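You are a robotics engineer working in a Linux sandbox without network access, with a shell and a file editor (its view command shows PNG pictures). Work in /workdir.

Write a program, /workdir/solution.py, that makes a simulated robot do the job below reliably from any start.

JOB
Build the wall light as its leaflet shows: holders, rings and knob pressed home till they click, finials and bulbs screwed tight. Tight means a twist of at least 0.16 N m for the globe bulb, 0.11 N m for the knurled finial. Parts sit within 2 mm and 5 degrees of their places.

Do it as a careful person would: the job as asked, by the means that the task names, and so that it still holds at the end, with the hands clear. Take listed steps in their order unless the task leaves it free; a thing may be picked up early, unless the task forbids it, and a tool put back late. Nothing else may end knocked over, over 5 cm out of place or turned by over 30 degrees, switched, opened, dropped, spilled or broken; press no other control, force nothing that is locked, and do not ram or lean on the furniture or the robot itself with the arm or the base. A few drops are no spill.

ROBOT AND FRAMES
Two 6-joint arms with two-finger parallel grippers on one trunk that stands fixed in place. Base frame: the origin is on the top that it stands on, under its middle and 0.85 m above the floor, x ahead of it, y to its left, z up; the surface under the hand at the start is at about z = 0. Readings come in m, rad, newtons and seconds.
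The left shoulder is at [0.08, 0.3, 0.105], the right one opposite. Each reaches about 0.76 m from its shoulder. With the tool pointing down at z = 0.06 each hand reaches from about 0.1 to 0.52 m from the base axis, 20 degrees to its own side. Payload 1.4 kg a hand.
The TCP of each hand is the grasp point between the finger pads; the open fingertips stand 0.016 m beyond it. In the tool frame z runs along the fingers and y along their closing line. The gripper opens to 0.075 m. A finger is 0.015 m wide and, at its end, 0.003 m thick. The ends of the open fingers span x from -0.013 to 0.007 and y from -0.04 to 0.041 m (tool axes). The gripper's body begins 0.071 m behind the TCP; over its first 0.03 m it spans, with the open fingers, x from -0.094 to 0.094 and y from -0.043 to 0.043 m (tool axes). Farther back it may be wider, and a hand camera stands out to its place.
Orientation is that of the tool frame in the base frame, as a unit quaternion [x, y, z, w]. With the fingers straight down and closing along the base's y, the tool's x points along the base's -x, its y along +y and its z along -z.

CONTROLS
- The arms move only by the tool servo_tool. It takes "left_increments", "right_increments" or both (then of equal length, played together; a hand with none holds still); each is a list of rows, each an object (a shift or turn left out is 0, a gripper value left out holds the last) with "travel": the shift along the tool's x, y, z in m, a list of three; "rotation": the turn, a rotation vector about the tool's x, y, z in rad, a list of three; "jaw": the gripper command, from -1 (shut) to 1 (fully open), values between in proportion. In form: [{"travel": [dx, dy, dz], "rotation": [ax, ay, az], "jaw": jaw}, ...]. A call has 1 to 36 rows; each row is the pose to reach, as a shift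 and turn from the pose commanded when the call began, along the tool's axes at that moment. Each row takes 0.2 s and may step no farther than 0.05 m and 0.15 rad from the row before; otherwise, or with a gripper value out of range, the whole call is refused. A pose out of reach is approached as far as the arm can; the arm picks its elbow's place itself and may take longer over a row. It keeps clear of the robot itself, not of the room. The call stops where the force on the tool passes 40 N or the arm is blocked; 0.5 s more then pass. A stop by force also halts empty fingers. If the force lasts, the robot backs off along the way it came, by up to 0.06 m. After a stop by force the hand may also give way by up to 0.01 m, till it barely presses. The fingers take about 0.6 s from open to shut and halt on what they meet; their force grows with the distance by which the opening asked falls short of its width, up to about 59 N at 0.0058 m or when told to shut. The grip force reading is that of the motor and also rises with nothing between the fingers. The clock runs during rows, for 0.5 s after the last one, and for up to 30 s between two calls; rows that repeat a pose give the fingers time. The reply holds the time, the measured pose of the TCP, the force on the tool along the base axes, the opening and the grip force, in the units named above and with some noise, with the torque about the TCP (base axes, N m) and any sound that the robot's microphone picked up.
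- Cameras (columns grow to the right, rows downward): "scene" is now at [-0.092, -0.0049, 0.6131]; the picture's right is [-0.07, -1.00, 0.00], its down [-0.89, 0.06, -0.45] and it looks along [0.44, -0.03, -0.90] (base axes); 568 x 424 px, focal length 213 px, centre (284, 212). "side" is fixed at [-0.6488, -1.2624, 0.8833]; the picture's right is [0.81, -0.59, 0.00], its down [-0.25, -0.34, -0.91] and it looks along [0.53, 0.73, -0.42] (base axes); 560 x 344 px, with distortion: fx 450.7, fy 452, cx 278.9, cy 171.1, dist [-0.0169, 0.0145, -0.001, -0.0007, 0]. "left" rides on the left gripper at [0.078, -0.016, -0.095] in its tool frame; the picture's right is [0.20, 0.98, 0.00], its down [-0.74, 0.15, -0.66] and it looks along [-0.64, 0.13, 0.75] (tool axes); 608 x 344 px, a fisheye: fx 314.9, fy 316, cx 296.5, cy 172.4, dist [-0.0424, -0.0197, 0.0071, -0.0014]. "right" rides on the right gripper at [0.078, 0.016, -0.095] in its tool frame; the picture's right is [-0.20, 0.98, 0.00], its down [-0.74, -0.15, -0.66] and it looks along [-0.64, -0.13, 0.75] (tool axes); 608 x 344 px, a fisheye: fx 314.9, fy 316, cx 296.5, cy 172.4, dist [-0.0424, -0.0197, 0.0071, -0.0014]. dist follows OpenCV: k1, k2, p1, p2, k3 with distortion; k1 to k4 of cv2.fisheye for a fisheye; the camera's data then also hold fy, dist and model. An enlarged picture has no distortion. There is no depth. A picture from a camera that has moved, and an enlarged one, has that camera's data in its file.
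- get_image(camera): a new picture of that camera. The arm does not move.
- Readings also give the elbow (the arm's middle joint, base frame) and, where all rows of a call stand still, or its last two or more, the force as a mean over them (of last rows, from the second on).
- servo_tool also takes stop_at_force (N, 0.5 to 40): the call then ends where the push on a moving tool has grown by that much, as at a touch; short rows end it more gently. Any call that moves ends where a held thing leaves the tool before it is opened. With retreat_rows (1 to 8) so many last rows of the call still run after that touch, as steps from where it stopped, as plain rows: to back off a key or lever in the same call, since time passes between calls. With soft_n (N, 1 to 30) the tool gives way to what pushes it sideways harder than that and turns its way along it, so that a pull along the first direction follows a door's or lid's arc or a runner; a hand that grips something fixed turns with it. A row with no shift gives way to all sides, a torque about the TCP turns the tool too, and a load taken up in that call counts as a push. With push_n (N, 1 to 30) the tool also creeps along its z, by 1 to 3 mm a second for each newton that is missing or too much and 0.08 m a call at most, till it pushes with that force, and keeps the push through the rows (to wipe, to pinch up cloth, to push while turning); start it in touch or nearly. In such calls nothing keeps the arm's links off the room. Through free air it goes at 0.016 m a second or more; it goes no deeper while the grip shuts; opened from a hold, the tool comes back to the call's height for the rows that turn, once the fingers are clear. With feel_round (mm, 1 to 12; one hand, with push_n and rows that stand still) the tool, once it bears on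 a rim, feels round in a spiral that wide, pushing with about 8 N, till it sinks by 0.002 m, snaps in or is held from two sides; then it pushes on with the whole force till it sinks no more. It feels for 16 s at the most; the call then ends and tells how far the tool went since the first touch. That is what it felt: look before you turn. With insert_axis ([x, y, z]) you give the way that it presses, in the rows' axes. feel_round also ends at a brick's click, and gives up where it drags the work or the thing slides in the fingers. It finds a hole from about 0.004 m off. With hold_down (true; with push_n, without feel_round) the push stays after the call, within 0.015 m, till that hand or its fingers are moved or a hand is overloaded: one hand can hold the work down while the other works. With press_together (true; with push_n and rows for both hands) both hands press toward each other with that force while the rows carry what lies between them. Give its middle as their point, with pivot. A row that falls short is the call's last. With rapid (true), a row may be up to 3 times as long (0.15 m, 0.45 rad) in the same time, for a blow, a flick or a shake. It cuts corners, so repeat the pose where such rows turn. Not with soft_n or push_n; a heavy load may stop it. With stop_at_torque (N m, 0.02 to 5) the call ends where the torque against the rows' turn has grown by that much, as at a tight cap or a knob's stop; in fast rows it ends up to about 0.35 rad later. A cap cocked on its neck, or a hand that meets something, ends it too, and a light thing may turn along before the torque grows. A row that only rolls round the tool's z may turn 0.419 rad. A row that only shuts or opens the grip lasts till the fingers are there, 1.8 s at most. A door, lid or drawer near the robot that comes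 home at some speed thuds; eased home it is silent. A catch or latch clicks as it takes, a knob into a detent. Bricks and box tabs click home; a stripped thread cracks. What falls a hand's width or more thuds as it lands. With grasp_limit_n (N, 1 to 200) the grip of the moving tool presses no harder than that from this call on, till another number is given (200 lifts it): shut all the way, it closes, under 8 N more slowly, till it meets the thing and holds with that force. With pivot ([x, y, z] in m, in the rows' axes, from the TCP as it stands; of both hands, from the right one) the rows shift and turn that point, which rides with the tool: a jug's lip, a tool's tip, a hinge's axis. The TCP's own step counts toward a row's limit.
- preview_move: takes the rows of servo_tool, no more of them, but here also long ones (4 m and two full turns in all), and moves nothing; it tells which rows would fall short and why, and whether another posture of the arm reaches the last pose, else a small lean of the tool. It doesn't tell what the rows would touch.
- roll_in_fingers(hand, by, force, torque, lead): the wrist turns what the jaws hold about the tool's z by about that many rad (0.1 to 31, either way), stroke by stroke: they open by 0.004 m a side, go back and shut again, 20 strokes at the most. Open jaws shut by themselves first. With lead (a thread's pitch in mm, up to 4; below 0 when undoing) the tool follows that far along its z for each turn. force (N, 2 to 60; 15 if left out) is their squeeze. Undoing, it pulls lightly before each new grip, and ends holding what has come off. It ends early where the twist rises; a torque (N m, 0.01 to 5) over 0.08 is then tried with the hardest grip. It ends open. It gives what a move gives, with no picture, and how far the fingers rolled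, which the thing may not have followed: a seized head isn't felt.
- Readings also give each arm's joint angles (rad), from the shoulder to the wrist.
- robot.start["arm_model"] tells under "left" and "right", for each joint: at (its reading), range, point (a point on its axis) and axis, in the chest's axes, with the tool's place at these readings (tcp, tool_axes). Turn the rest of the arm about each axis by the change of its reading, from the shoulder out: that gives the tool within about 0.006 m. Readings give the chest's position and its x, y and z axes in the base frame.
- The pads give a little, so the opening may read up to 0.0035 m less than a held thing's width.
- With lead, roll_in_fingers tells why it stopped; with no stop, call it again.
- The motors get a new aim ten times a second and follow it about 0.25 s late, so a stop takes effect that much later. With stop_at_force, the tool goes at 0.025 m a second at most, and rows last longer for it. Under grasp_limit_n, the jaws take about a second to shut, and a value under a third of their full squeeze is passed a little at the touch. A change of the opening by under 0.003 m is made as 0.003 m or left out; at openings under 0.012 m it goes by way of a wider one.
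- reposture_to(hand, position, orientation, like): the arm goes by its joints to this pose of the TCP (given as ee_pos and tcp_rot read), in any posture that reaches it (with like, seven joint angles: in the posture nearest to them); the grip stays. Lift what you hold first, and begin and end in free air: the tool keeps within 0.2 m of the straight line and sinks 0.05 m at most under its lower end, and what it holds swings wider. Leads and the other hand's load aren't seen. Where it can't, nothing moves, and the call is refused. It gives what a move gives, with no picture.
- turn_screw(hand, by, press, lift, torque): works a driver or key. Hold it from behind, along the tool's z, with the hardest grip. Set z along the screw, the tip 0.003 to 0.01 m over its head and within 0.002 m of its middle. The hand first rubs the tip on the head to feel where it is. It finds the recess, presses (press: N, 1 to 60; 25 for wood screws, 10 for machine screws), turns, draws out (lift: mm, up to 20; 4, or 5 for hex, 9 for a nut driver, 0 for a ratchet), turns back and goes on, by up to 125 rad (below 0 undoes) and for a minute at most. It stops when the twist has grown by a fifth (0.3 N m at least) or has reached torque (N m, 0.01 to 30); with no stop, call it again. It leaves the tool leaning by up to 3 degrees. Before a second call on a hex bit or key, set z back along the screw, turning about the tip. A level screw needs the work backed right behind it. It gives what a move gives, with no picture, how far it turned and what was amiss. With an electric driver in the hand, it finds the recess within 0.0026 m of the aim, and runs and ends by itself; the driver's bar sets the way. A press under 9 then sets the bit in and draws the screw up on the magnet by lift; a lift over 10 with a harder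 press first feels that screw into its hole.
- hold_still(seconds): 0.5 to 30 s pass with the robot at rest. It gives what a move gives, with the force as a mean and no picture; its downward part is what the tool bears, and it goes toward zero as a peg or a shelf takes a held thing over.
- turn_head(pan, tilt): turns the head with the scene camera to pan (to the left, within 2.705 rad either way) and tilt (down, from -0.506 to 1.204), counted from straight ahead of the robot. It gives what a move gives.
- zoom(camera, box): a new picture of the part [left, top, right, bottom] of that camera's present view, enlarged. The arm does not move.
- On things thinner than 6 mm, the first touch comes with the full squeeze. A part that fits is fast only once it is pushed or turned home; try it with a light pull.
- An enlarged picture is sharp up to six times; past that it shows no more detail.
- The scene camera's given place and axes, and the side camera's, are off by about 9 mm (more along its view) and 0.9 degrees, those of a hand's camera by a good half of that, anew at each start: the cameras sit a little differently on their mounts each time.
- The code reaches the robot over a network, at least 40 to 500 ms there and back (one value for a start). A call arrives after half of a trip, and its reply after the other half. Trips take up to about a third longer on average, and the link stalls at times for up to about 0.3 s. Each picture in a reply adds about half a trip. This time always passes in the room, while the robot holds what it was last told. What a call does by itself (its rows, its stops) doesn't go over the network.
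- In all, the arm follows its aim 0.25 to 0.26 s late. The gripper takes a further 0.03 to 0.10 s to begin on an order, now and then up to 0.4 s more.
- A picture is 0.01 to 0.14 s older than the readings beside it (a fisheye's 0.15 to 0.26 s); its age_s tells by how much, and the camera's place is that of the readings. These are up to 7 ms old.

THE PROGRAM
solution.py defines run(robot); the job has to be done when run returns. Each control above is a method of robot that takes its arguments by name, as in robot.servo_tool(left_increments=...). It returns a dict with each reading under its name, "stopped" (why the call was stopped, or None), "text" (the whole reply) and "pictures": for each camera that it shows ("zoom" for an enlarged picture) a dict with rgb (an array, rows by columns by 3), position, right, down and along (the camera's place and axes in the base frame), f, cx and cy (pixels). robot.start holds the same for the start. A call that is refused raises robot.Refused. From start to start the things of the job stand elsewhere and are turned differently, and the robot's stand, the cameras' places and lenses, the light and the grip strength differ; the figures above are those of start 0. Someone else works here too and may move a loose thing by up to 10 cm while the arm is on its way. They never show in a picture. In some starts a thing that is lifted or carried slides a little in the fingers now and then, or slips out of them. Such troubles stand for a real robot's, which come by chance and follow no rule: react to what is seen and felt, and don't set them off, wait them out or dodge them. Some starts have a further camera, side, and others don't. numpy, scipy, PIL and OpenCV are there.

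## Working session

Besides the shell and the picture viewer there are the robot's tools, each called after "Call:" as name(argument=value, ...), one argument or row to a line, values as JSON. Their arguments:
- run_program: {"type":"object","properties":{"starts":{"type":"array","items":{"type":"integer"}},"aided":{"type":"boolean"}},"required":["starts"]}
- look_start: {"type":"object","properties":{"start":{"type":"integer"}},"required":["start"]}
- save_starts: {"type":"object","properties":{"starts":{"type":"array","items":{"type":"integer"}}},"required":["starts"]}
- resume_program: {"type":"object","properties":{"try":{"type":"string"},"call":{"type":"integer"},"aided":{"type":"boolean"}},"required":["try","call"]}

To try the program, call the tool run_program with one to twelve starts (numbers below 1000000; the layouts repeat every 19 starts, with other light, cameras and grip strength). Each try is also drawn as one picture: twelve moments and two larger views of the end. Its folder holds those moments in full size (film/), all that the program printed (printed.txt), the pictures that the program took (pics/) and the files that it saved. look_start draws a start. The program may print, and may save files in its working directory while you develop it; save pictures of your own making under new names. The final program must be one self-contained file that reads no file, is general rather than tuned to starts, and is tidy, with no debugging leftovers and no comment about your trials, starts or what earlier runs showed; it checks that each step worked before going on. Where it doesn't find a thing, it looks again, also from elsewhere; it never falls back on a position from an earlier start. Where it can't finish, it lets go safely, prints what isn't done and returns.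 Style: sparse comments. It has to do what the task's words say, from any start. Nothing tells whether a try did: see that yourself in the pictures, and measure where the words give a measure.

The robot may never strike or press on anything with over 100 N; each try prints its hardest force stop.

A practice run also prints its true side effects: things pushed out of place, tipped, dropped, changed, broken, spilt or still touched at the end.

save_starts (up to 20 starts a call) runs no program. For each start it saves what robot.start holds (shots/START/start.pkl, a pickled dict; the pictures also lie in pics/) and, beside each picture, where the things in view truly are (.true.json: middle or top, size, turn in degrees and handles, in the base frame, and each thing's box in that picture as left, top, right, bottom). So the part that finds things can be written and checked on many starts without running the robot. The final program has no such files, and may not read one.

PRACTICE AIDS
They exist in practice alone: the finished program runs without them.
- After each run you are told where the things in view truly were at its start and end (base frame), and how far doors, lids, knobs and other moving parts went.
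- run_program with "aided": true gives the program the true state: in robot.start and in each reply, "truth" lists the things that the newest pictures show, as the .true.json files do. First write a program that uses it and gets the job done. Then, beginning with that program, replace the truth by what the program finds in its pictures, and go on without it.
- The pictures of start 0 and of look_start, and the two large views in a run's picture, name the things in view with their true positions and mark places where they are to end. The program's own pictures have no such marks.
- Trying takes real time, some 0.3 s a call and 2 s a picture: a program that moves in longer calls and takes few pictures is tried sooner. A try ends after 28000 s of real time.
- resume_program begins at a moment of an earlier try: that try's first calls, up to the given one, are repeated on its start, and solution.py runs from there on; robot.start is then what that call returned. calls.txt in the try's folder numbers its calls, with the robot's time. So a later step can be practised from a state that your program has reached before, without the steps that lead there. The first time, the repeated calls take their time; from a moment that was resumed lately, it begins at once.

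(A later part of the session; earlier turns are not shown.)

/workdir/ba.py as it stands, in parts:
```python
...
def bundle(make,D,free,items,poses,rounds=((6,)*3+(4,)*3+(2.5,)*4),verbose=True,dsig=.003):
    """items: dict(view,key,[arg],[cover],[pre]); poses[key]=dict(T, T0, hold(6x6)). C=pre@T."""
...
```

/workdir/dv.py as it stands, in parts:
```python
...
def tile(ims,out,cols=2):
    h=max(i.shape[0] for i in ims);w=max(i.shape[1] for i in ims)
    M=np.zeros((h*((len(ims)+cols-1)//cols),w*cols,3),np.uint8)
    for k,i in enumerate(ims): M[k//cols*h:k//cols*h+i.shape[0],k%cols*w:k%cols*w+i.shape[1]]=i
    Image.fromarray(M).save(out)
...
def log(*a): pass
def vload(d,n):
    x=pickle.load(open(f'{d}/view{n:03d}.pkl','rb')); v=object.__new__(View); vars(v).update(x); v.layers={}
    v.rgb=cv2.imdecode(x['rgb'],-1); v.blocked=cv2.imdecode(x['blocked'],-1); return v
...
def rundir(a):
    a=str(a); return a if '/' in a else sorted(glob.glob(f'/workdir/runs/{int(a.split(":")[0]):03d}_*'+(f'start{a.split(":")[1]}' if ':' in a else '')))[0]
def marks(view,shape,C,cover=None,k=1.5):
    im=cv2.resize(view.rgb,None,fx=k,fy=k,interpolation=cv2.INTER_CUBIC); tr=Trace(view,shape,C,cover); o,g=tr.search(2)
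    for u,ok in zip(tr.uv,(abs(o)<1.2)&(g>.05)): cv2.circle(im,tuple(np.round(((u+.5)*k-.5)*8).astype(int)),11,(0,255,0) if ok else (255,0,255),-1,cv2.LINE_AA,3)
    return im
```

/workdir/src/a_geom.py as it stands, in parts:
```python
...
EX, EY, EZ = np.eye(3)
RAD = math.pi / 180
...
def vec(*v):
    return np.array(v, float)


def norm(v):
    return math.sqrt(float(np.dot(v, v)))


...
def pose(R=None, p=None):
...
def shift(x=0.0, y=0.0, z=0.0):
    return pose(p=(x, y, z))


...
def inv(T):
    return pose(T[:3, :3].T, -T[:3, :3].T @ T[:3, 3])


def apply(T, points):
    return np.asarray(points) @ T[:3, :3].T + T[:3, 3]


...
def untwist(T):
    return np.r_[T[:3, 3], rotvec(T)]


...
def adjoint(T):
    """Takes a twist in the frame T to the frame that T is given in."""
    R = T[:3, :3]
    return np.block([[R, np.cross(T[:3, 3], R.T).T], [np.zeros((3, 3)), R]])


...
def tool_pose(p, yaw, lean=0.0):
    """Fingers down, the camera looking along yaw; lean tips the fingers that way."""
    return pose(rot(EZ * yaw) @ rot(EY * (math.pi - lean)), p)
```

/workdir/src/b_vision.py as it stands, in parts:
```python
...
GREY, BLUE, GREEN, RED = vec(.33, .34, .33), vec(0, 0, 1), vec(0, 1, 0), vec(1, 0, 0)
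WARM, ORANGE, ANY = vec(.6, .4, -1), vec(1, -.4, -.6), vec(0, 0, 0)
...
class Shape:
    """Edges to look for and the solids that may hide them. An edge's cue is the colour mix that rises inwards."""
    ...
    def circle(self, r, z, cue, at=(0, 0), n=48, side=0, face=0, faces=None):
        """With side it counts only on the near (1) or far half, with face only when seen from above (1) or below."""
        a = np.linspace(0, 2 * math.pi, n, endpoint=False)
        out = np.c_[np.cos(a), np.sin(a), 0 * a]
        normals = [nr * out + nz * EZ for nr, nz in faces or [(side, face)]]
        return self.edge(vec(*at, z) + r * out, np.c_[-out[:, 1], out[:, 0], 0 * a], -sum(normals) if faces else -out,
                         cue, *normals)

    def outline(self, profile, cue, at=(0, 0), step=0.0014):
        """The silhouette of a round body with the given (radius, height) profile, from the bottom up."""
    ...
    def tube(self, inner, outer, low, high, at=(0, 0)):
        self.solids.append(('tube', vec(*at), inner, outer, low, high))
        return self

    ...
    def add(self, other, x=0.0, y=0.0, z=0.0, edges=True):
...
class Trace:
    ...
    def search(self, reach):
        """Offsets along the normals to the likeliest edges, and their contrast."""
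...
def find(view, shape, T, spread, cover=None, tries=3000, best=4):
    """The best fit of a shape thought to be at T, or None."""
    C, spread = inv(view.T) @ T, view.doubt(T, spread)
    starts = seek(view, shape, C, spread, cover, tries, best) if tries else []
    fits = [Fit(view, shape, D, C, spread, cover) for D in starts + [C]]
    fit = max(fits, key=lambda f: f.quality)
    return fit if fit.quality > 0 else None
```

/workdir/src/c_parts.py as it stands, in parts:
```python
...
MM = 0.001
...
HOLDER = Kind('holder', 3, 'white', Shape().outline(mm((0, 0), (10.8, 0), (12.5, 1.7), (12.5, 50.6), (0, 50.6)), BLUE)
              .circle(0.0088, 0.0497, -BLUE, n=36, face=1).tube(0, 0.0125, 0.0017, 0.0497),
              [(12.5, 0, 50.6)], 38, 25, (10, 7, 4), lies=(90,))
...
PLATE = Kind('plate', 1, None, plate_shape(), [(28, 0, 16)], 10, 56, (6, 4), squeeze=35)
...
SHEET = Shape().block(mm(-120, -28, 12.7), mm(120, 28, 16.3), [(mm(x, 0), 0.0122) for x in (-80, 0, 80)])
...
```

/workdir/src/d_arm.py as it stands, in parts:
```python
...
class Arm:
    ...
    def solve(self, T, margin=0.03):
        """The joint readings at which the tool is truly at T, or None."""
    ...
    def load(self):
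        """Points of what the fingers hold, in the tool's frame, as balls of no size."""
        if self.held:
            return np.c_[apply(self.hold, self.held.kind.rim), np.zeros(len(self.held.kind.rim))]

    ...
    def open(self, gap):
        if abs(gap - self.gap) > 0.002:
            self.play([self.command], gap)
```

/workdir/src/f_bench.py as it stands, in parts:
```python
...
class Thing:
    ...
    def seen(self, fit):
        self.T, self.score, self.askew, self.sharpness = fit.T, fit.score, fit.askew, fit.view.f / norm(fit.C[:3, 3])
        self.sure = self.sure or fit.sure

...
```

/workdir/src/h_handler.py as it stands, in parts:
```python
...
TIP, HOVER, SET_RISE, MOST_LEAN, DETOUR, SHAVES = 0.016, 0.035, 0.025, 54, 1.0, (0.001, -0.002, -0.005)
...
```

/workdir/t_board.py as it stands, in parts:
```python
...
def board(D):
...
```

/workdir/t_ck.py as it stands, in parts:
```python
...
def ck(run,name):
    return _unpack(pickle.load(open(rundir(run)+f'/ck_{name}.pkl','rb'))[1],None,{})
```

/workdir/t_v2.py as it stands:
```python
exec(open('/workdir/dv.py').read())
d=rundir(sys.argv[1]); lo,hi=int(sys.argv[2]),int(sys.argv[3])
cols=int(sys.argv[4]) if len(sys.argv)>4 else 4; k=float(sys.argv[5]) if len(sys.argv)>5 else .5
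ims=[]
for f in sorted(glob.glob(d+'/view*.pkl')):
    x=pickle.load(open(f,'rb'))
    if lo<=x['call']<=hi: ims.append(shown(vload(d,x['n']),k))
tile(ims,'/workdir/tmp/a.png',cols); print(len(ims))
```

```bash
cd /workdir && cat dv.py t_ck.py; cat src/b_vision.py | sed -n 205,373p
```

```text
# offline helpers
import glob,pickle,sys,os,time
for _f in sorted(glob.glob('/workdir/src/[a-z]_*.py')): exec(open(_f).read())
from PIL import Image
np.set_printoptions(precision=4,suppress=True,linewidth=200)
def recs(d,tag=None):
    out=[pickle.load(open(f,'rb')) for f in sorted(glob.glob(d+'/rec*.pkl'))]
    return [p for p in out if tag is None or p['tag']==tag]
def draw(view,shape,C,k=2,img=None,col=(0,255,255)):
    im=cv2.resize(view.rgb,None,fx=k,fy=k,interpolation=cv2.INTER_CUBIC) if img is None else img
    for u in Trace(view,shape,C).uv: cv2.circle(im,tuple(np.round(((u+.5)*k-.5)*8).astype(int)),7,col,-1,cv2.LINE_AA,3)
    return im
def tile(ims,out,cols=2):
    h=max(i.shape[0] for i in ims);w=max(i.shape[1] for i in ims)
    M=np.zeros((h*((len(ims)+cols-1)//cols),w*cols,3),np.uint8)
    for k,i in enumerate(ims): M[k//cols*h:k//cols*h+i.shape[0],k%cols*w:k%cols*w+i.shape[1]]=i
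    Image.fromarray(M).save(out)
def gn(view,shape,C,sched=(10,6,4,3,2,2),prior=None):
    for reach in sched:
        tr=Trace(view,shape,C); o,g=tr.search(reach); J=tr.slopes(C); w0=np.clip(g/0.1,0,1)*(g>0.03); d=np.zeros(6)
        for it in range(4):
            w=w0/(1+((o-J@d)/(reach*0.35))**2)
            d=np.linalg.solve(J.T@(J*w[:,None])+np.diag([1e3]*3+[30]*3),J.T@(w*o))
        C=C@twist(d)
    return C,np.mean((np.abs(o-J@d)<1)&(g>0.03))
import json
def truth_of(s):
    th={}
    for f in glob.glob(f'/workdir/shots/{s%19}/pics/*.true.json'):
        for t in json.load(open(f))['things']: th[(t['name'],tuple(t['centre']))]=t
    return list(th.values())
def log(*a): pass
def vload(d,n):
    x=pickle.load(open(f'{d}/view{n:03d}.pkl','rb')); v=object.__new__(View); vars(v).update(x); v.layers={}
    v.rgb=cv2.imdecode(x['rgb'],-1); v.blocked=cv2.imdecode(x['blocked'],-1); return v
def vall(d): return [vload(d,int(f[-7:-4])) for f in sorted(glob.glob(d+'/view*.pkl'))]
def shown(v,k=1.0):
    im=v.rgb.copy(); im[v.blocked>0]=im[v.blocked>0]*.6+np.array((100,0,0))
    cv2.putText(im,'%d %s c%d'%(v.n,v.cam,v.call),(4,20),0,.7,(255,255,0),2)
    return cv2.resize(im,None,fx=k,fy=k,interpolation=cv2.INTER_AREA)
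def rundir(a):
    a=str(a); return a if '/' in a else sorted(glob.glob(f'/workdir/runs/{int(a.split(":")[0]):03d}_*'+(f'start{a.split(":")[1]}' if ':' in a else '')))[0]
def marks(view,shape,C,cover=None,k=1.5):
    im=cv2.resize(view.rgb,None,fx=k,fy=k,interpolation=cv2.INTER_CUBIC); tr=Trace(view,shape,C,cover); o,g=tr.search(2)
    for u,ok in zip(tr.uv,(abs(o)<1.2)&(g>.05)): cv2.circle(im,tuple(np.round(((u+.5)*k-.5)*8).astype(int)),11,(0,255,0) if ok else (255,0,255),-1,cv2.LINE_AA,3)
    return im
exec(open('/workdir/dv.py').read())
_src=open('/workdir/dev_tail.py').read()
import types
class _Robot: pass
_KINDS = {k.name: k for k in (PLATE, *ROUND_KINDS)}
_CLASSES = {c.__name__: c for c in list(globals().values()) if isinstance(c, type) and c.__module__ == Arm.__module__}
exec(_src[_src.index('def _unpack'):_src.index('def checkpoint')])
def ck(run,name):
    return _unpack(pickle.load(open(rundir(run)+f'/ck_{name}.pkl','rb'))[1],None,{})

        def slab(low, high, axis):
            a, b = (low + slack - points[:, axis]) / rays[:, axis], (high - slack - points[:, axis]) / rays[:, axis]
            return np.minimum(a, b), np.maximum(a, b)

        def within(centre, r):
            o, d = points[:, :len(centre)] - centre, rays[:, :len(centre)]
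            a, b = (d * d).sum(1), (o * d).sum(1)
            disc = b * b - a * ((o * o).sum(1) - r * r)
            root = np.sqrt(np.maximum(disc, 0))
            return np.where(disc > 0, (-b - root) / a, 9), np.where(disc > 0, (-b + root) / a, -9)

        for s in self.solids:
            if s[0] == 'block':
                spans = [slab(s[1][k], s[2][k], k) for k in range(3)]
            elif s[0] == 'ball':
                spans = [within(s[1], s[2] - slack)]
            else:
                spans = [slab(s[4], s[5], 2), within(s[1], s[3] - slack)]
            first = np.max([a for a, _ in spans] + [0 * length], 0)
            last = np.min([b for _, b in spans] + [length], 0)
            hit = last > first
            for at, r in s[3] if s[0] == 'block' else [s[1:3]] if s[0] == 'tube' and s[2] > 0 else ():
                a, b = within(at, r + slack)
                hit &= (first < a) | (last > b)
            hidden |= hit
        return hidden

    def edges(self, eye):
        """Points, tangents, inward directions and cues of the edges seen from eye."""
        groups = list(self.fixed)
        for profile, cue, at, step in self.turned:
            e = eye - at
            far, bearing = math.hypot(e[0], e[1]) + 1e-9, math.atan2(e[1], e[0])
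            for (r0, z0), (r1, z1) in zip(profile[:-1], profile[1:]):
                span = math.hypot(r1 - r0, z1 - z0)
                nr, nz = (z1 - z0) / span, (r0 - r1) / span
                c = (nr * r0 - nz * (e[2] - z0)) / (nr * far + 1e-12)
                if abs(c) >= 0.995:
                    continue
                n = max(1, round(span / step))
                s = (np.arange(n)[:, None] + 0.5) / n
                for a in (bearing + math.acos(c), bearing - math.acos(c)):
                    out = heading(a)
                    groups.append((at + out * (r0 + s * (r1 - r0)) + EZ * (z0 + s * (z1 - z0)),
                                   np.tile(unit(out * (r1 - r0) + EZ * (z1 - z0)), (n, 1)),
                                   np.tile(-out * nr - EZ * nz, (n, 1)), np.tile(cue, (n, 1)), *np.zeros((2, n, 3))))
        points, tangents, inward, cues, front, back = (np.concatenate(g) for g in zip(*groups))
        seen = np.flatnonzero((((eye - points) * front).sum(1) >= 0) != (((eye - points) * back).sum(1) > 0))
        seen = seen[~self.hides(points[seen], eye)]
        return points[seen], tangents[seen], inward[seen], cues[seen]


class Trace:
    """The visible edges of a shape in a picture; C is the shape's pose in the camera's frame."""

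    def __init__(self, view, shape, C, cover=None, clip=True):
        eye = inv(C)[:3, 3]
        points, tangents, inward, cues = shape.edges(eye)
        inside = apply(C, points)
        uv = view.pixels(inside)
        keep = inside[:, 2] > 0.02
        if clip:
            keep &= view.usable(uv)
        for other, D in cover or ():
            keep &= ~other.hides(apply(inv(D), inside), inv(D)[:3, 3])
        t = view.pixels(apply(C, points + 1e-4 * tangents)) - uv
        normal = np.c_[-t[:, 1], t[:, 0]] / (np.linalg.norm(t, axis=1)[:, None] + 1e-12)
        normal *= np.where(((view.pixels(apply(C, points + 1e-4 * inward)) - uv) * normal).sum(1) < 0, -1, 1)[:, None]
        self.view, self.total = view, len(points)
        self.points, self.uv, self.normal, self.cues = points[keep], uv[keep], normal[keep], cues[keep]

    def search(self, reach):
        """Offsets along the normals to the likeliest edges, and their contrast."""
        steps = np.arange(-math.ceil(reach) - 2, math.ceil(reach) + 3, 1.0)
        along = np.c_[self.normal[:, 1], -self.normal[:, 0]]
        grid = self.uv[:, None] + steps[None, :, None] * self.normal[:, None]
        tone = self.view.tone()
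        rows = sum(sample(tone, grid + k * along[:, None]) for k in (-1.2, 0, 1.2)) / 3
        rise = rows[:, 2:] - rows[:, :-2]
        free = ~self.cues.any(1)
        g = np.where(free[:, None], 0.6 * np.linalg.norm(rise, axis=2), np.einsum('nsc,nc->ns', rise, self.cues))
        g = g * self.view.usable(grid[:, 1:-1], 0)
        peak = (g[:, 1:-1] >= g[:, :-2]) & (g[:, 1:-1] > g[:, 2:])
        score = np.sqrt(np.clip(g[:, 1:-1], 0, 0.4)) * peak * np.exp(-0.5 * (steps[2:-2] / reach) ** 2)
        k, i = score.argmax(1), np.arange(len(g))
        a, b, c = g[i, k], g[i, k + 1], g[i, k + 2]
        offset = steps[k + 2] + np.clip(0.5 * (a - c) / np.minimum(a - 2 * b + c, -1e-6), -1, 1)
        return offset, np.where(score[i, k] > 0, b, 0)

    def slopes(self, C):
        """How the edges move along their normals as the shape shifts and turns in its own frame."""
        p = apply(C, self.points)
        n = self.view.f / p[:, 2:] * np.c_[self.normal, -(self.normal * p[:, :2]).sum(1) / p[:, 2]] @ C[:3, :3]
        return np.c_[n, np.cross(self.points, n)]


def seek(view, shape, C, spread, cover=None, tries=3000, best=4):
    """The likeliest poses near C; spread's columns are the twists by which C may be off."""
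    trace = Trace(view, shape, C, cover, clip=False)
    if len(trace.points) < 8:
        return []
    rng = np.random.default_rng(len(trace.points))
    pick = rng.permutation(len(trace.points))[:260]
    points, cues = trace.points[pick].astype(np.float32), trace.cues[pick]
    ways = np.round(np.arctan2(trace.normal[pick, 1], trace.normal[pick, 0]) / (math.pi / 8)).astype(int) % 16
    kinds, kind = np.unique(cues, axis=0, return_inverse=True)
    moves = np.sqrt(np.median(((trace.slopes(C) @ spread) ** 2).sum(1)))

    def score(twists, slack):
        R = (C[:3, :3] @ Rotation.from_rotvec(twists[:, 3:]).as_matrix()).astype(np.float32)
        uv = view.pixels(points @ R.transpose(0, 2, 1) + apply(C, twists[:, :3]).astype(np.float32)[:, None])
        seen = view.usable(uv)
        ij = (np.where(seen[..., None], uv + 1, 0) / 2).astype(int)
        maps = np.array([view.response(c, slack) for c in kinds])
        hits = maps[kind.ravel(), ways, ij[..., 1], ij[..., 0]] / 255
        return np.where(seen, hits, 0.25).mean(1)

    z = rng.normal(size=(tries, spread.shape[1]))
    z[0] = 0
    scale = 1.0
    for count in (40, 20, 10, best):
        slack = min((2, 4, 8), key=lambda s: abs(s - 0.3 * moves * scale))
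        value = score(z @ spread.T, slack) - 0.003 * (z * z).sum(1)
        kept = []
        for i in np.argsort(-value)[:600]:
            if not kept or ((z[kept] - z[i]) ** 2).sum(1).min() > 0.1:
                kept.append(i)
                if len(kept) == count:
                    break
        leaders = z[kept]
        scale *= 0.42
        z = np.r_[leaders, np.repeat(leaders, tries // (2 * len(kept)), 0)]
        z[len(kept):] += scale * rng.normal(size=z[len(kept):].shape)
    return [C @ twist(spread @ v) for v in leaders]


class Fit:
    """A shape's pose C in the camera's frame, drawn to the picture's edges but held near a guess."""

    def __init__(self, view, shape, C, guess, spread, cover=None, reaches=(7, 5, 3, 2, 2)):
        self.view, self.C, self.quality, self.count, self.info = view, C, 0.0, 0, np.zeros((6, 6))
        stiffness = np.linalg.inv(spread @ spread.T + 1e-13 * np.eye(6))
        grain = max(1.0, 0.00025 * view.f / norm(C[:3, 3]))
        for reach in np.multiply(reaches, grain):
            trace = Trace(view, shape, self.C, cover)
            if len(trace.points) < 12:
                self.quality = 0.0
                return
            offset, contrast = trace.search(reach)
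            J, away, step = trace.slopes(self.C), untwist(inv(guess) @ self.C), np.zeros(6)
            sure = np.clip((contrast - 0.03) / 0.1, 0, 1) * 2 / reach
            for _ in range(4):
                weight = sure / (1 + ((offset - J @ step) / (0.3 * reach)) ** 2) ** 2
                self.info = J.T @ (J * weight[:, None])
                step = np.linalg.solve(self.info + stiffness, J.T @ (weight * offset) - stiffness @ away)
            self.C = self.C @ twist(step)
            good = (abs(offset - J @ step) < 1.2 * grain) & (contrast > 0.05)
            self.quality, self.count = good.sum() / max(len(good), 0.35 * trace.total), int(good.sum())
        self.T = view.T @ self.C


def find(view, shape, T, spread, cover=None, tries=3000, best=4):
    """The best fit of a shape thought to be at T, or None."""
    C, spread = inv(view.T) @ T, view.doubt(T, spread)
    starts = seek(view, shape, C, spread, cover, tries, best) if tries else []
    fits = [Fit(view, shape, D, C, spread, cover) for D in starts + [C]]
    fit = max(fits, key=lambda f: f.quality)
    return fit if fit.quality > 0 else None
```

```bash
cd /workdir && cat > t_pl2.py <<'E'
exec(open('/workdir/t_ck.py').read())
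import re
TOP=Shape().circle(0.0088,0,-BLUE,(0,0),60).circle(0.0125,0,ANY,(0,0),60)
np.set_printoptions(precision=1)
ims=[]
for s in sys.argv[1:]:
    d=rundir(s); job=ck(s,'holder2'); bench=job.bench
    lines=open(d+'/log.txt').read().splitlines()
    calls=[int(l.split()[0]) for l in lines if 'held plate' in l]
    vs={}
    for f in sorted(glob.glob(d+'/view*.pkl')):
        x=pickle.load(open(f,'rb'))
        if x['call'] in calls: vs[x['call']]=vload(d,x['n'])
    n=0
    for c in calls:
        v=vs[c]; T=bench.board@shift(0,.013,.0634)
        if norm((v.T@inv(v.eye))[:3,3]-T[:3,3]-.02*EZ)>0.006: continue
        v.cov*=0
        p=find(v,PLATE.shape,T,np.diag([.002,.002,.002,.01,.04,.01]),tries=4000)
        out=[]; im=None
        for x in (-.08,0,.08):
            g=pose(bench.board[:3,:3],apply(p.T,(x,0,0))*(1,1,0)+EZ*.0719)
            t=find(v,TOP,g,np.diag([.001,.001,1e-5,1e-5,1e-5,1e-5]),[(SHEET,p.C)],300)
            out.append('%.2f %3d %s'%(t.quality,t.count,untwist(inv(g)@t.T)[:2]*1e3) if t else '-')
        print(s,c,'%.2f'%p.quality,'cam x %.0f'%(apply(inv(bench.board),v.T[:3,3])[0]*1e3),' | '.join(out))
        if n==0: ims.append(cv2.resize(v.rgb[40:540,190:440],None,fx=2,fy=2,interpolation=cv2.INTER_CUBIC))
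        n+=1
        if n==4: break
tile(ims[:6],'/workdir/tmp/a.png',3)
E
python3 t_pl2.py 39:65 38:65 38:56 | cut -c1-160
```

```text
39:65 265 0.92 cam x 89 0.66  29 [0.8 0.2] | 0.71  41 [1.5 2.4] | 0.86  85 [ 0.4 -0.7]
39:65 288 0.92 cam x 90 0.64  28 [0.4 0.3] | 0.45  29 [0.4 0.6] | 0.91  96 [ 0.  -0.3]
39:65 309 0.95 cam x 89 0.69  29 [0.3 0.2] | 0.73  41 [0.9 2.7] | 0.93  91 [0.4 0. ]
39:65 331 0.94 cam x 90 0.63  29 [-0.2 -0.1] | 0.68  43 [-0.   2.6] | 0.91  94 [-0.4 -0. ]
38:65 307 0.93 cam x 91 0.67  37 [-0.6  0.1] | 0.69  54 [-0.6 -1.1] | 0.87  92 [-0.4 -0.9]
38:65 329 0.94 cam x 90 0.77  37 [-0.4  0.6] | 0.78  54 [-0.5 -0.4] | 0.88 100 [-0.1 -0.6]
38:65 352 0.95 cam x 90 0.79  37 [-0.5  0.5] | 0.77  50 [-0.2  0. ] | 0.88  90 [0.  0.1]
38:65 373 0.91 cam x 85 0.73  35 [-0.1  0.3] | 0.76  59 [-0.5 -0.4] | 0.86 103 [-0.  -0.4]
38:56 293 0.89 cam x 91 0.67  32 [ 0.2 -0.3] | 0.64  52 [-1.3 -0.6] | 0.68  69 [-0.2  0.1]
38:56 311 0.88 cam x 89 0.49  27 [-0.1 -0.9] | 0.61  55 [-1.2 -0.1] | 0.67  62 [-1.6  0.4]
38:56 329 0.89 cam x 87 0.56  30 [0.5 0.4] | 0.65  57 [-0.8 -0.8] | 0.63  63 [-0.4 -0.5]
38:56 349 0.89 cam x 85 0.69  33 [ 2.  -0.5] | 0.71  61 [-0.7 -0.1] | 0.74  78 [-0.2  0. ]
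```

View /workdir/tmp/a.png

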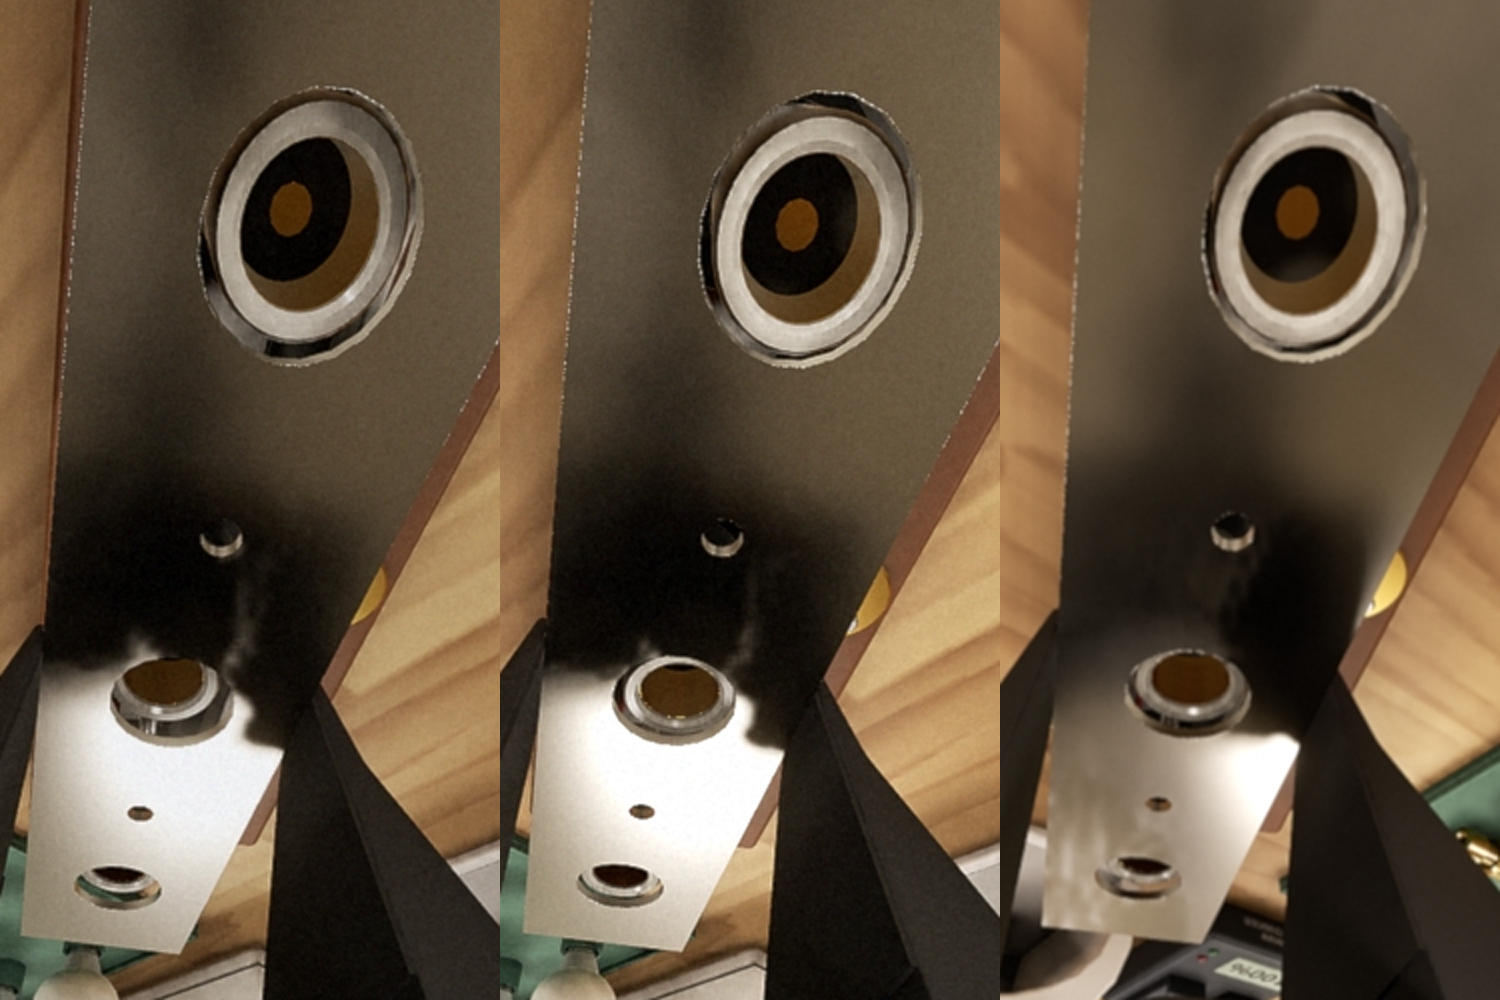

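```bash
cd /workdir
cat t_bulb.py; cat t_held.py; cat ba.py; sed -n 128,200p src/b_vision.py
```

```text
exec(open('/workdir/t_ck.py').read())
import re
def shape(p):
    z0,r0,z1,r1,z2,r2,r3,z3,R=p
    a=np.linspace(-1.03,math.pi/2,12)
    s=Shape().outline(mm((r2,z2),(r3,z3)),ANY,step=.0013).outline(np.c_[R*MM*np.cos(a),.05+R*MM*np.sin(a)],ANY)
    s.circle(r2*MM,z2*MM,ANY,n=30,side=1).outline(mm((0,z0),(r0,z0),(r1,z1),(r1,z2-1)),ANY,step=.0014).ball(.0238,.05).tube(0,.0079,.003,.03)
    return s
p=np.array([0,4.5,2.2,8.0,18,7.9,12.3,29.4,24.])
data=[]
for d in sorted(glob.glob('/workdir/runs/037_*')):
    want={}
    for l in open(d+'/log.txt'):
        m=re.search(r'plan bulb \w+ (direct)?.*lean (\S+)',l)
        if m: lean=float(m[2]); direct=m[1]
        if 'held bulb' in l and direct: want[int(l.split()[0])]=lean
    for f in sorted(glob.glob(d+'/view*.pkl')):
        x=pickle.load(open(f,'rb'))
        if x['call'] in want:
            v=vload(d,x['n']); v.cov*=0; lean=want[x['call']]
            G=tool_pose(EZ*BULB.grip,0,lean*RAD)@shift(x=.002,z=.013-TIP)
            T=v.T@inv(v.eye)@inv(G); about=adjoint(G@pose(p=apply(inv(G),EZ*BULB.grip)))
            sp=about*vec(.002,.0005,.003,.05,.05,.05)
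            fit=find(v,shape(p),T,sp,tries=3000); v.layers={}
            data.append([v,inv(v.T)@T,sp,fit.C,about,lean,d[-2:]])
print(len(data))
from scipy.spatial import cKDTree
for it in range(7):
    H=np.eye(9)*2.; b=np.zeros(9); s=shape(p); Q=[]
    ss=[shape(p+.05*e) for e in np.eye(9)]
    for D in data:
        v,C0,sp,C=D[:4]; f=Fit(v,s,C,C0,sp,reaches=(4,3,2)); D[3]=C=f.C; Q.append(f.quality)
        tr=Trace(v,s,C); o,g=tr.search(4 if it<4 else 2.5); J=tr.slopes(C); P=[]
        for s2 in ss:
            t2=Trace(v,s2,C); k=cKDTree(t2.uv).query(tr.uv)[1]; dd=t2.uv[k]-tr.uv
            P.append(np.where(np.linalg.norm(dd,axis=1)<.8,(dd*tr.normal).sum(1)/.05,0))
        P=np.array(P).T; w=np.clip((g-.03)/.1,0,1)/(1+(o/1.5)**2)
        K=np.linalg.inv(sp@sp.T); A=J.T@(J*w[:,None])+K; B=J.T@(P*w[:,None]); a=J.T@(w*o)-K@untwist(inv(C0)@C)
        H+=P.T@(P*w[:,None])-B.T@np.linalg.solve(A,B); b+=P.T@(w*o)-B.T@np.linalg.solve(A,a)
    p=p+np.linalg.solve(H,b); print(np.mean(Q).round(3),p.round(2))
for D,q in sorted(zip(data,Q),key=lambda x:x[0][5]): print('%s:%d %d q%.2f t%d;'%(D[6],D[0].call,D[5],q,np.linalg.solve(D[4],untwist(inv(D[1])@D[3]))[4]*1e3),end=' ')
import glob,re,sys,numpy as np
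for d in sorted(glob.glob('/workdir/runs/%03d_*'%int(sys.argv[1]))):
    L=open(d+'/log.txt').read().splitlines()
    for i,l in enumerate(L):
        m=re.search(r'held (\w+) (\S+) \[(.*?)\] (\S+) \[(.*?)\]',l)
        if m and m[1]!='plate':
            a,b=float(m[2]),float(m[4]); v=np.array(m[5].split(),float); u=np.array(m[3].split(),float)
            if b-0.1>a or max(a,b)<0.45:
                nxt=next((re.sub(' +',' ',x[18:90]) for x in L[i+1:] if re.search('probe|set down|wiggle|LOST|held',x)),'')
                print(d[-2:],l.split()[0],m[1],a,b,v.round(0).astype(int).tolist(),'->',nxt[:60])
exec(open('dv.py').read())
def bundle(make,D,free,items,poses,rounds=((6,)*3+(4,)*3+(2.5,)*4),verbose=True,dsig=.003):
    """items: dict(view,key,[arg],[cover],[pre]); poses[key]=dict(T, T0, hold(6x6)). C=pre@T."""
    from scipy.spatial import cKDTree
    D=dict(D); D0=dict(D); keys=list(poses); n=len(free); N=n+6*len(keys)
    for reach in rounds:
        H=np.zeros((N,N)); b=np.zeros(N); qs=[]; cache={}
        H[:n,:n]+=np.eye(n)/dsig**2; b[:n]+=np.array([D0[k]-D[k] for k in free])/dsig**2
        for it in items:
            a=it.get('arg',())
            if a not in cache: cache[a]=(make(D,*a),[make({**D,k:D[k]+2e-6},*a) for k in free])
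            base,pert=cache[a]
            v=it['view']; C=it['C']=it.get('pre',np.eye(4))@poses[it['key']]['T']; tr=Trace(v,base,C,it.get('cover'))
            if len(tr.points)<10: continue
            o,g=tr.search(reach); J=tr.slopes(C); eye=inv(C)[:3,3]; K=[]
            for s in pert:
                sol=s.solids; s.solids=[]; pts=s.edges(eye)[0]; s.solids=sol
                dist,j=cKDTree(pts).query(tr.points); dp=(pts[j]-tr.points)/2e-6; dp[dist>2e-5]=0
                K.append((J[:,:3]*dp).sum(1))
            A=np.c_[np.array(K).reshape(n,len(o)).T,J]; k=keys.index(it['key']); idx=np.r_[:n,n+6*k:n+6*k+6]
            w=np.clip((g-.03)/.1,0,1)/(1+(o/(.35*reach))**2)**2*0.3
            H[np.ix_(idx,idx)]+=A.T@(A*w[:,None]); b[idx]+=A.T@(w*o)
            it['q']=np.mean((abs(o)<1.2)&(g>.05)); qs.append(it['q'])
        for k,key in enumerate(keys):
            p=poses[key]; s=slice(n+6*k,n+6*k+6); hold=p.get('hold',np.diag([1e2]*3+[1]*3)); H[s,s]+=hold
            if 'T0' in p: b[s]-=hold@untwist(inv(p['T0'])@p['T'])
        d=np.linalg.solve(H,b)
        for k,x in zip(free,d): D[k]+=x
        for k,key in enumerate(keys): poses[key]['T']=poses[key]['T']@twist(d[n+6*k:n+6*k+6])
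    sd=dict(zip(free,np.sqrt(np.diag(np.linalg.inv(H)))))
    if verbose: print('q %.2f'%np.mean(qs),' '.join('%s=%.2f%s'%(k,D[k]*1000,'(%.2f)'%(sd[k]*1e3) if k in sd else '') for k in D))
    return D

def sample(image, uv):
    uv = np.asarray(uv, np.float32)
    return cv2.remap(image, uv[..., 0], uv[..., 1], cv2.INTER_LINEAR, borderMode=cv2.BORDER_REPLICATE)


class Shape:
    """Edges to look for and the solids that may hide them. An edge's cue is the colour mix that rises inwards."""

    def __init__(self):
        self.fixed, self.turned, self.solids = [], [], []

    def edge(self, points, tangents, inward, cue, front=0.0, back=0.0):
        """It is seen where the normal front faces the eye or the normal back does, but not both."""
        self.fixed.append((points, *(np.broadcast_to(v, points.shape) for v in (tangents, inward, cue, front, back))))
        return self

    def line(self, a, b, inward, cue, step=0.002, front=0.0, back=0.0):
        a, b = vec(*a), vec(*b)
        n = max(2, int(norm(b - a) / step))
        return self.edge(a + np.outer((np.arange(n) + 0.5) / n, b - a), unit(b - a), inward, cue, front, back)

    def oblong(self, half_x, half_y, z, cue, y=0.0, trim=0.002, between=None):
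        """With between, it is a silhouette: the crease of two faces whose normals rise by these angles."""
        for out, along, a, b, step in ((EY, EX, half_y, half_x, 0.003), (EX, EY, half_x, half_y, 0.0015)):
            for s in (-1, 1):
                middle, half = vec(0, y, z) + s * a * out, (b - trim) * along
                faces = [s * out * math.cos(e) + EZ * math.sin(e) for e in between or ()]
                self.line(middle - half, middle + half, -unit(sum(faces)) if faces else -s * out, cue, step, *faces)
        return self

    def circle(self, r, z, cue, at=(0, 0), n=48, side=0, face=0, faces=None):
        """With side it counts only on the near (1) or far half, with face only when seen from above (1) or below."""
        a = np.linspace(0, 2 * math.pi, n, endpoint=False)
        out = np.c_[np.cos(a), np.sin(a), 0 * a]
        normals = [nr * out + nz * EZ for nr, nz in faces or [(side, face)]]
        return self.edge(vec(*at, z) + r * out, np.c_[-out[:, 1], out[:, 0], 0 * a], -sum(normals) if faces else -out,
                         cue, *normals)

    def outline(self, profile, cue, at=(0, 0), step=0.0014):
        """The silhouette of a round body with the given (radius, height) profile, from the bottom up."""
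        profile = np.array(profile, float)
        normals = [unit((dz, -dr)) for dr, dz in np.diff(profile, axis=0)]
        for (r, z), a, b in zip(profile[1:-1], normals, normals[1:]):
            if a[0] * b[1] - a[1] * b[0] > 0:
                self.circle(r, z, cue, at, max(12, int(2 * math.pi * r / step)), faces=(a, b))
        self.turned.append((profile, cue, vec(*at, 0), step))
        return self

    def block(self, low, high, holes=()):
        self.solids.append(('block', vec(*low), vec(*high), holes))
        return self

    def tube(self, inner, outer, low, high, at=(0, 0)):
        self.solids.append(('tube', vec(*at), inner, outer, low, high))
        return self

    def ball(self, r, z, at=(0, 0)):
        self.solids.append(('ball', vec(*at, z), r))
        return self

    def add(self, other, x=0.0, y=0.0, z=0.0, edges=True):
        d = vec(x, y, z)
        if edges:
            self.fixed += [(g[0] + d,) + g[1:] for g in other.fixed]
            self.turned += [(profile + (0, z), c, at + (x, y, 0), step) for profile, c, at, step in other.turned]
        for s in other.solids:
            self.solids.append((s[0], s[1] + d, s[2] + d, ()) if s[0] == 'block' else (s[0], s[1] + d, s[2])
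                               if s[0] == 'ball' else (s[0], s[1] + d[:2], s[2], s[3], s[4] + z, s[5] + z))
        return self

    def hides(self, points, eye):
        rays = eye - points
```

```bash
cd /workdir && python3 t_v2.py 39:65 172 186 3 0.9
```

```text
3
```

View /workdir/tmp/a.png

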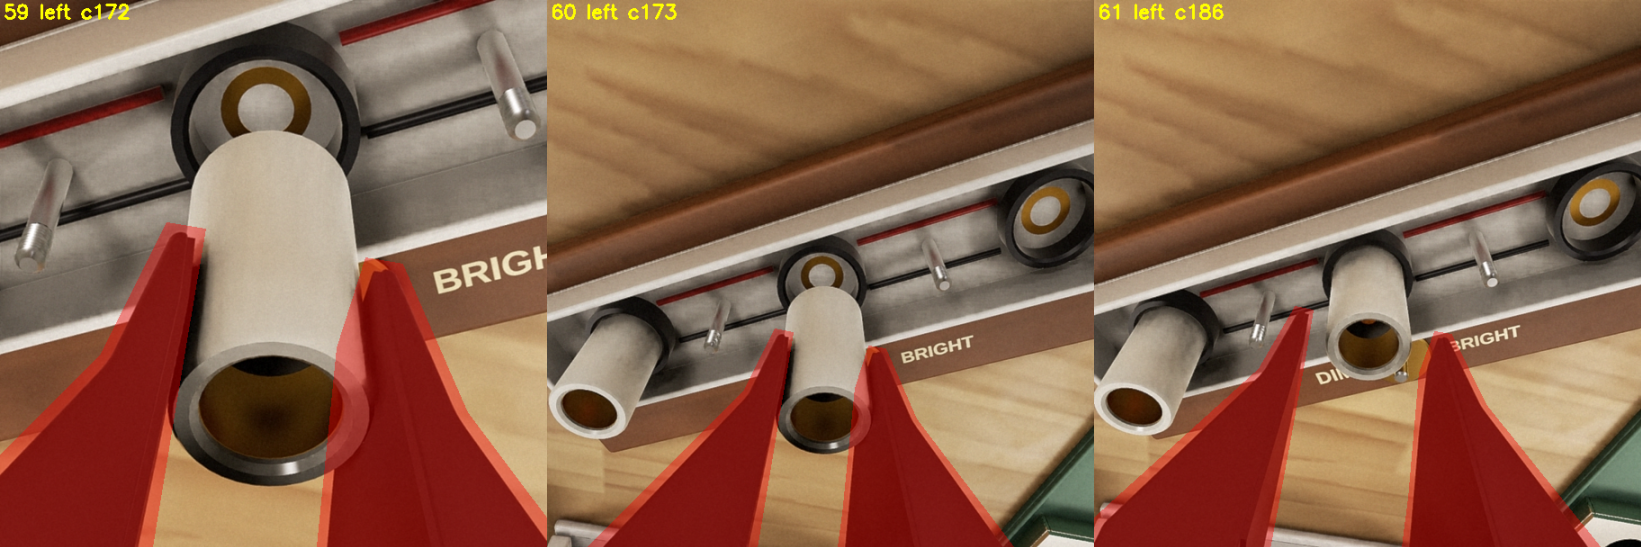

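```bash
cd /workdir && cat > t_hold.py <<'E'
exec(open('/workdir/t_ck.py').read()); exec(open('/workdir/ba.py').read().split('\n',1)[1])
import re
def make(D):
    r,H,c,rm,zm,rf=(D[k] for k in 'r H c rm zm rf'.split())
    return Shape().outline([(0,0),(r-c,0),(r,c),(r,H),(0,H)],BLUE).circle(rm,zm,-BLUE,n=48,face=1).circle(rf,H,ANY,n=36,face=1).circle(r,H,ANY,n=48,side=1).tube(0,r,c,zm-.0002)
items=[];poses={}
for d in sorted(glob.glob('/workdir/runs/03[789]_*')):
    want={}
    for l in open(d+'/log.txt'):
        m=re.search(r'plan holder \w+ (direct)?.*lean (\S+)',l)
        if m: lean=float(m[2]); direct=m[1]; first=True
        m=re.search(r'gripped .*\[(.*)\]',l)
        if m: dz=float(m[1].split()[2])*MM
        if 'held holder' in l and direct and first and abs(lean)<7: want[int(l.split()[0])]=lean,dz; first=False
    for f in sorted(glob.glob(d+'/view*.pkl'))[:130]:
        x=pickle.load(open(f,'rb'))
        if x['call'] in want:
            v=vload(d,x['n']); v.cov*=0; lean,dz=want[x['call']]
            G=shift(z=dz)@tool_pose(EZ*HOLDER.grip,0,lean*RAD)@shift(x=.002,z=.010-TIP)
            C=inv(v.eye)@inv(G); about=adjoint(G@pose(p=apply(inv(G),EZ*HOLDER.grip)))
            sp=about*vec(.001,.0005,.001,.004,.004,.008)
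            fit=find(v,HOLDER.shape,v.T@C,sp,tries=1500); v.layers={}
            key=(d[-11:],x['call']); items.append(dict(view=v,key=key,about=about,G=G)); poses[key]=dict(T=fit.C,T0=C,hold=np.linalg.inv(sp@sp.T))
print(len(items))
pickle.dump([(i['key'],i['view'].n,i['G']) for i in items],open('/workdir/tmp/hold.pkl','wb'))
D=dict(r=.0125,H=.0506,c=.0017,rm=.0088,zm=.0497,rf=.0105)
D=bundle(make,D,list(D),items,poses,rounds=(6,6,4,4,3,2.5,2.5,2.5))
E=np.array([np.linalg.solve(i['about'],untwist(inv(poses[i['key']]['T0'])@poses[i['key']]['T'])) for i in items])*1e3
print(E.mean(0),E.std(0))
tile([marks(i['view'],make(D),i['C'])[100:900,200:700] for i in items[::12]][:4],'/workdir/tmp/a.png',4)
E
time python3 t_hold.py
```

```text
66
q 0.57 r=12.48(0.02) H=50.94(0.18) c=2.42(0.24) rm=8.65(0.02) zm=50.15(0.18) rf=10.75(0.02)
[-0.0668 -0.0933 -0.0025  0.4992  0.0994 -0.    ] [0.8637 0.1262 0.7028 2.2462 1.5399 0.0003]
real	0m30.250s
user	0m25.503s
sys	0m3.007s
```

View /workdir/tmp/a.png

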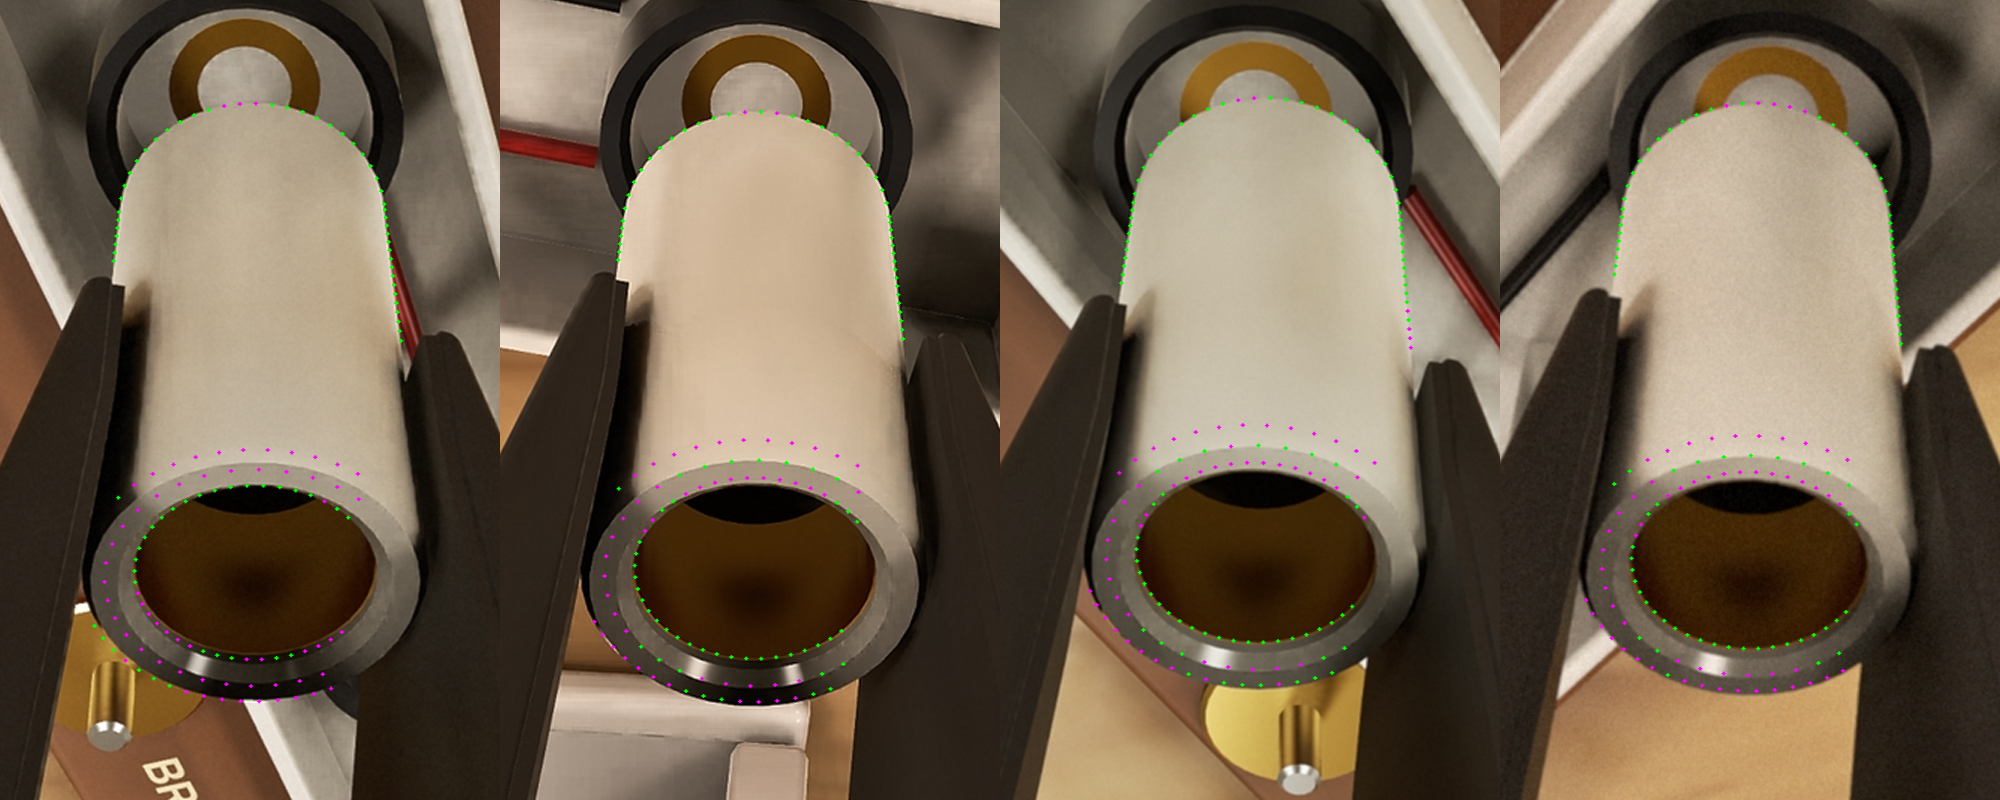

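```bash
cd /workdir && cat > t_x.py <<'E'
exec(open('/workdir/dv.py').read())
import re
ims=[];seen=set()
for d in sorted(glob.glob('/workdir/runs/03[789]_*')):
    want={}
    for l in open(d+'/log.txt'):
        m=re.search(r'plan holder \w+ (direct)?.*lean (\S+)',l)
        if m: lean=float(m[2])
        if 'held holder' in l and lean not in seen: want[int(l.split()[0])]=lean; seen.add(lean)
    for f in sorted(glob.glob(d+'/view*.pkl'))[:130]:
        x=pickle.load(open(f,'rb'))
        if x['call'] in want:
            v=vload(d,x['n']); im=v.rgb.copy(); cv2.putText(im,'%s %d %d'%(d[-11:],x['call'],want[x['call']]),(4,20),0,.7,(255,255,0),2); ims.append((want[x['call']],im))
ims.sort(key=lambda a:a[0]); print([a for a,_ in ims])
tile([cv2.resize(b,None,fx=.66,fy=.66) for _,b in ims][:15],'/workdir/tmp/a.png',5)
E
python3 t_x.py
```

```text
[-102.0, -96.0, -90.0, -78.0, -54.0, -48.0, -42.0, 0.0, 54.0, 60.0, 84.0, 90.0]
```

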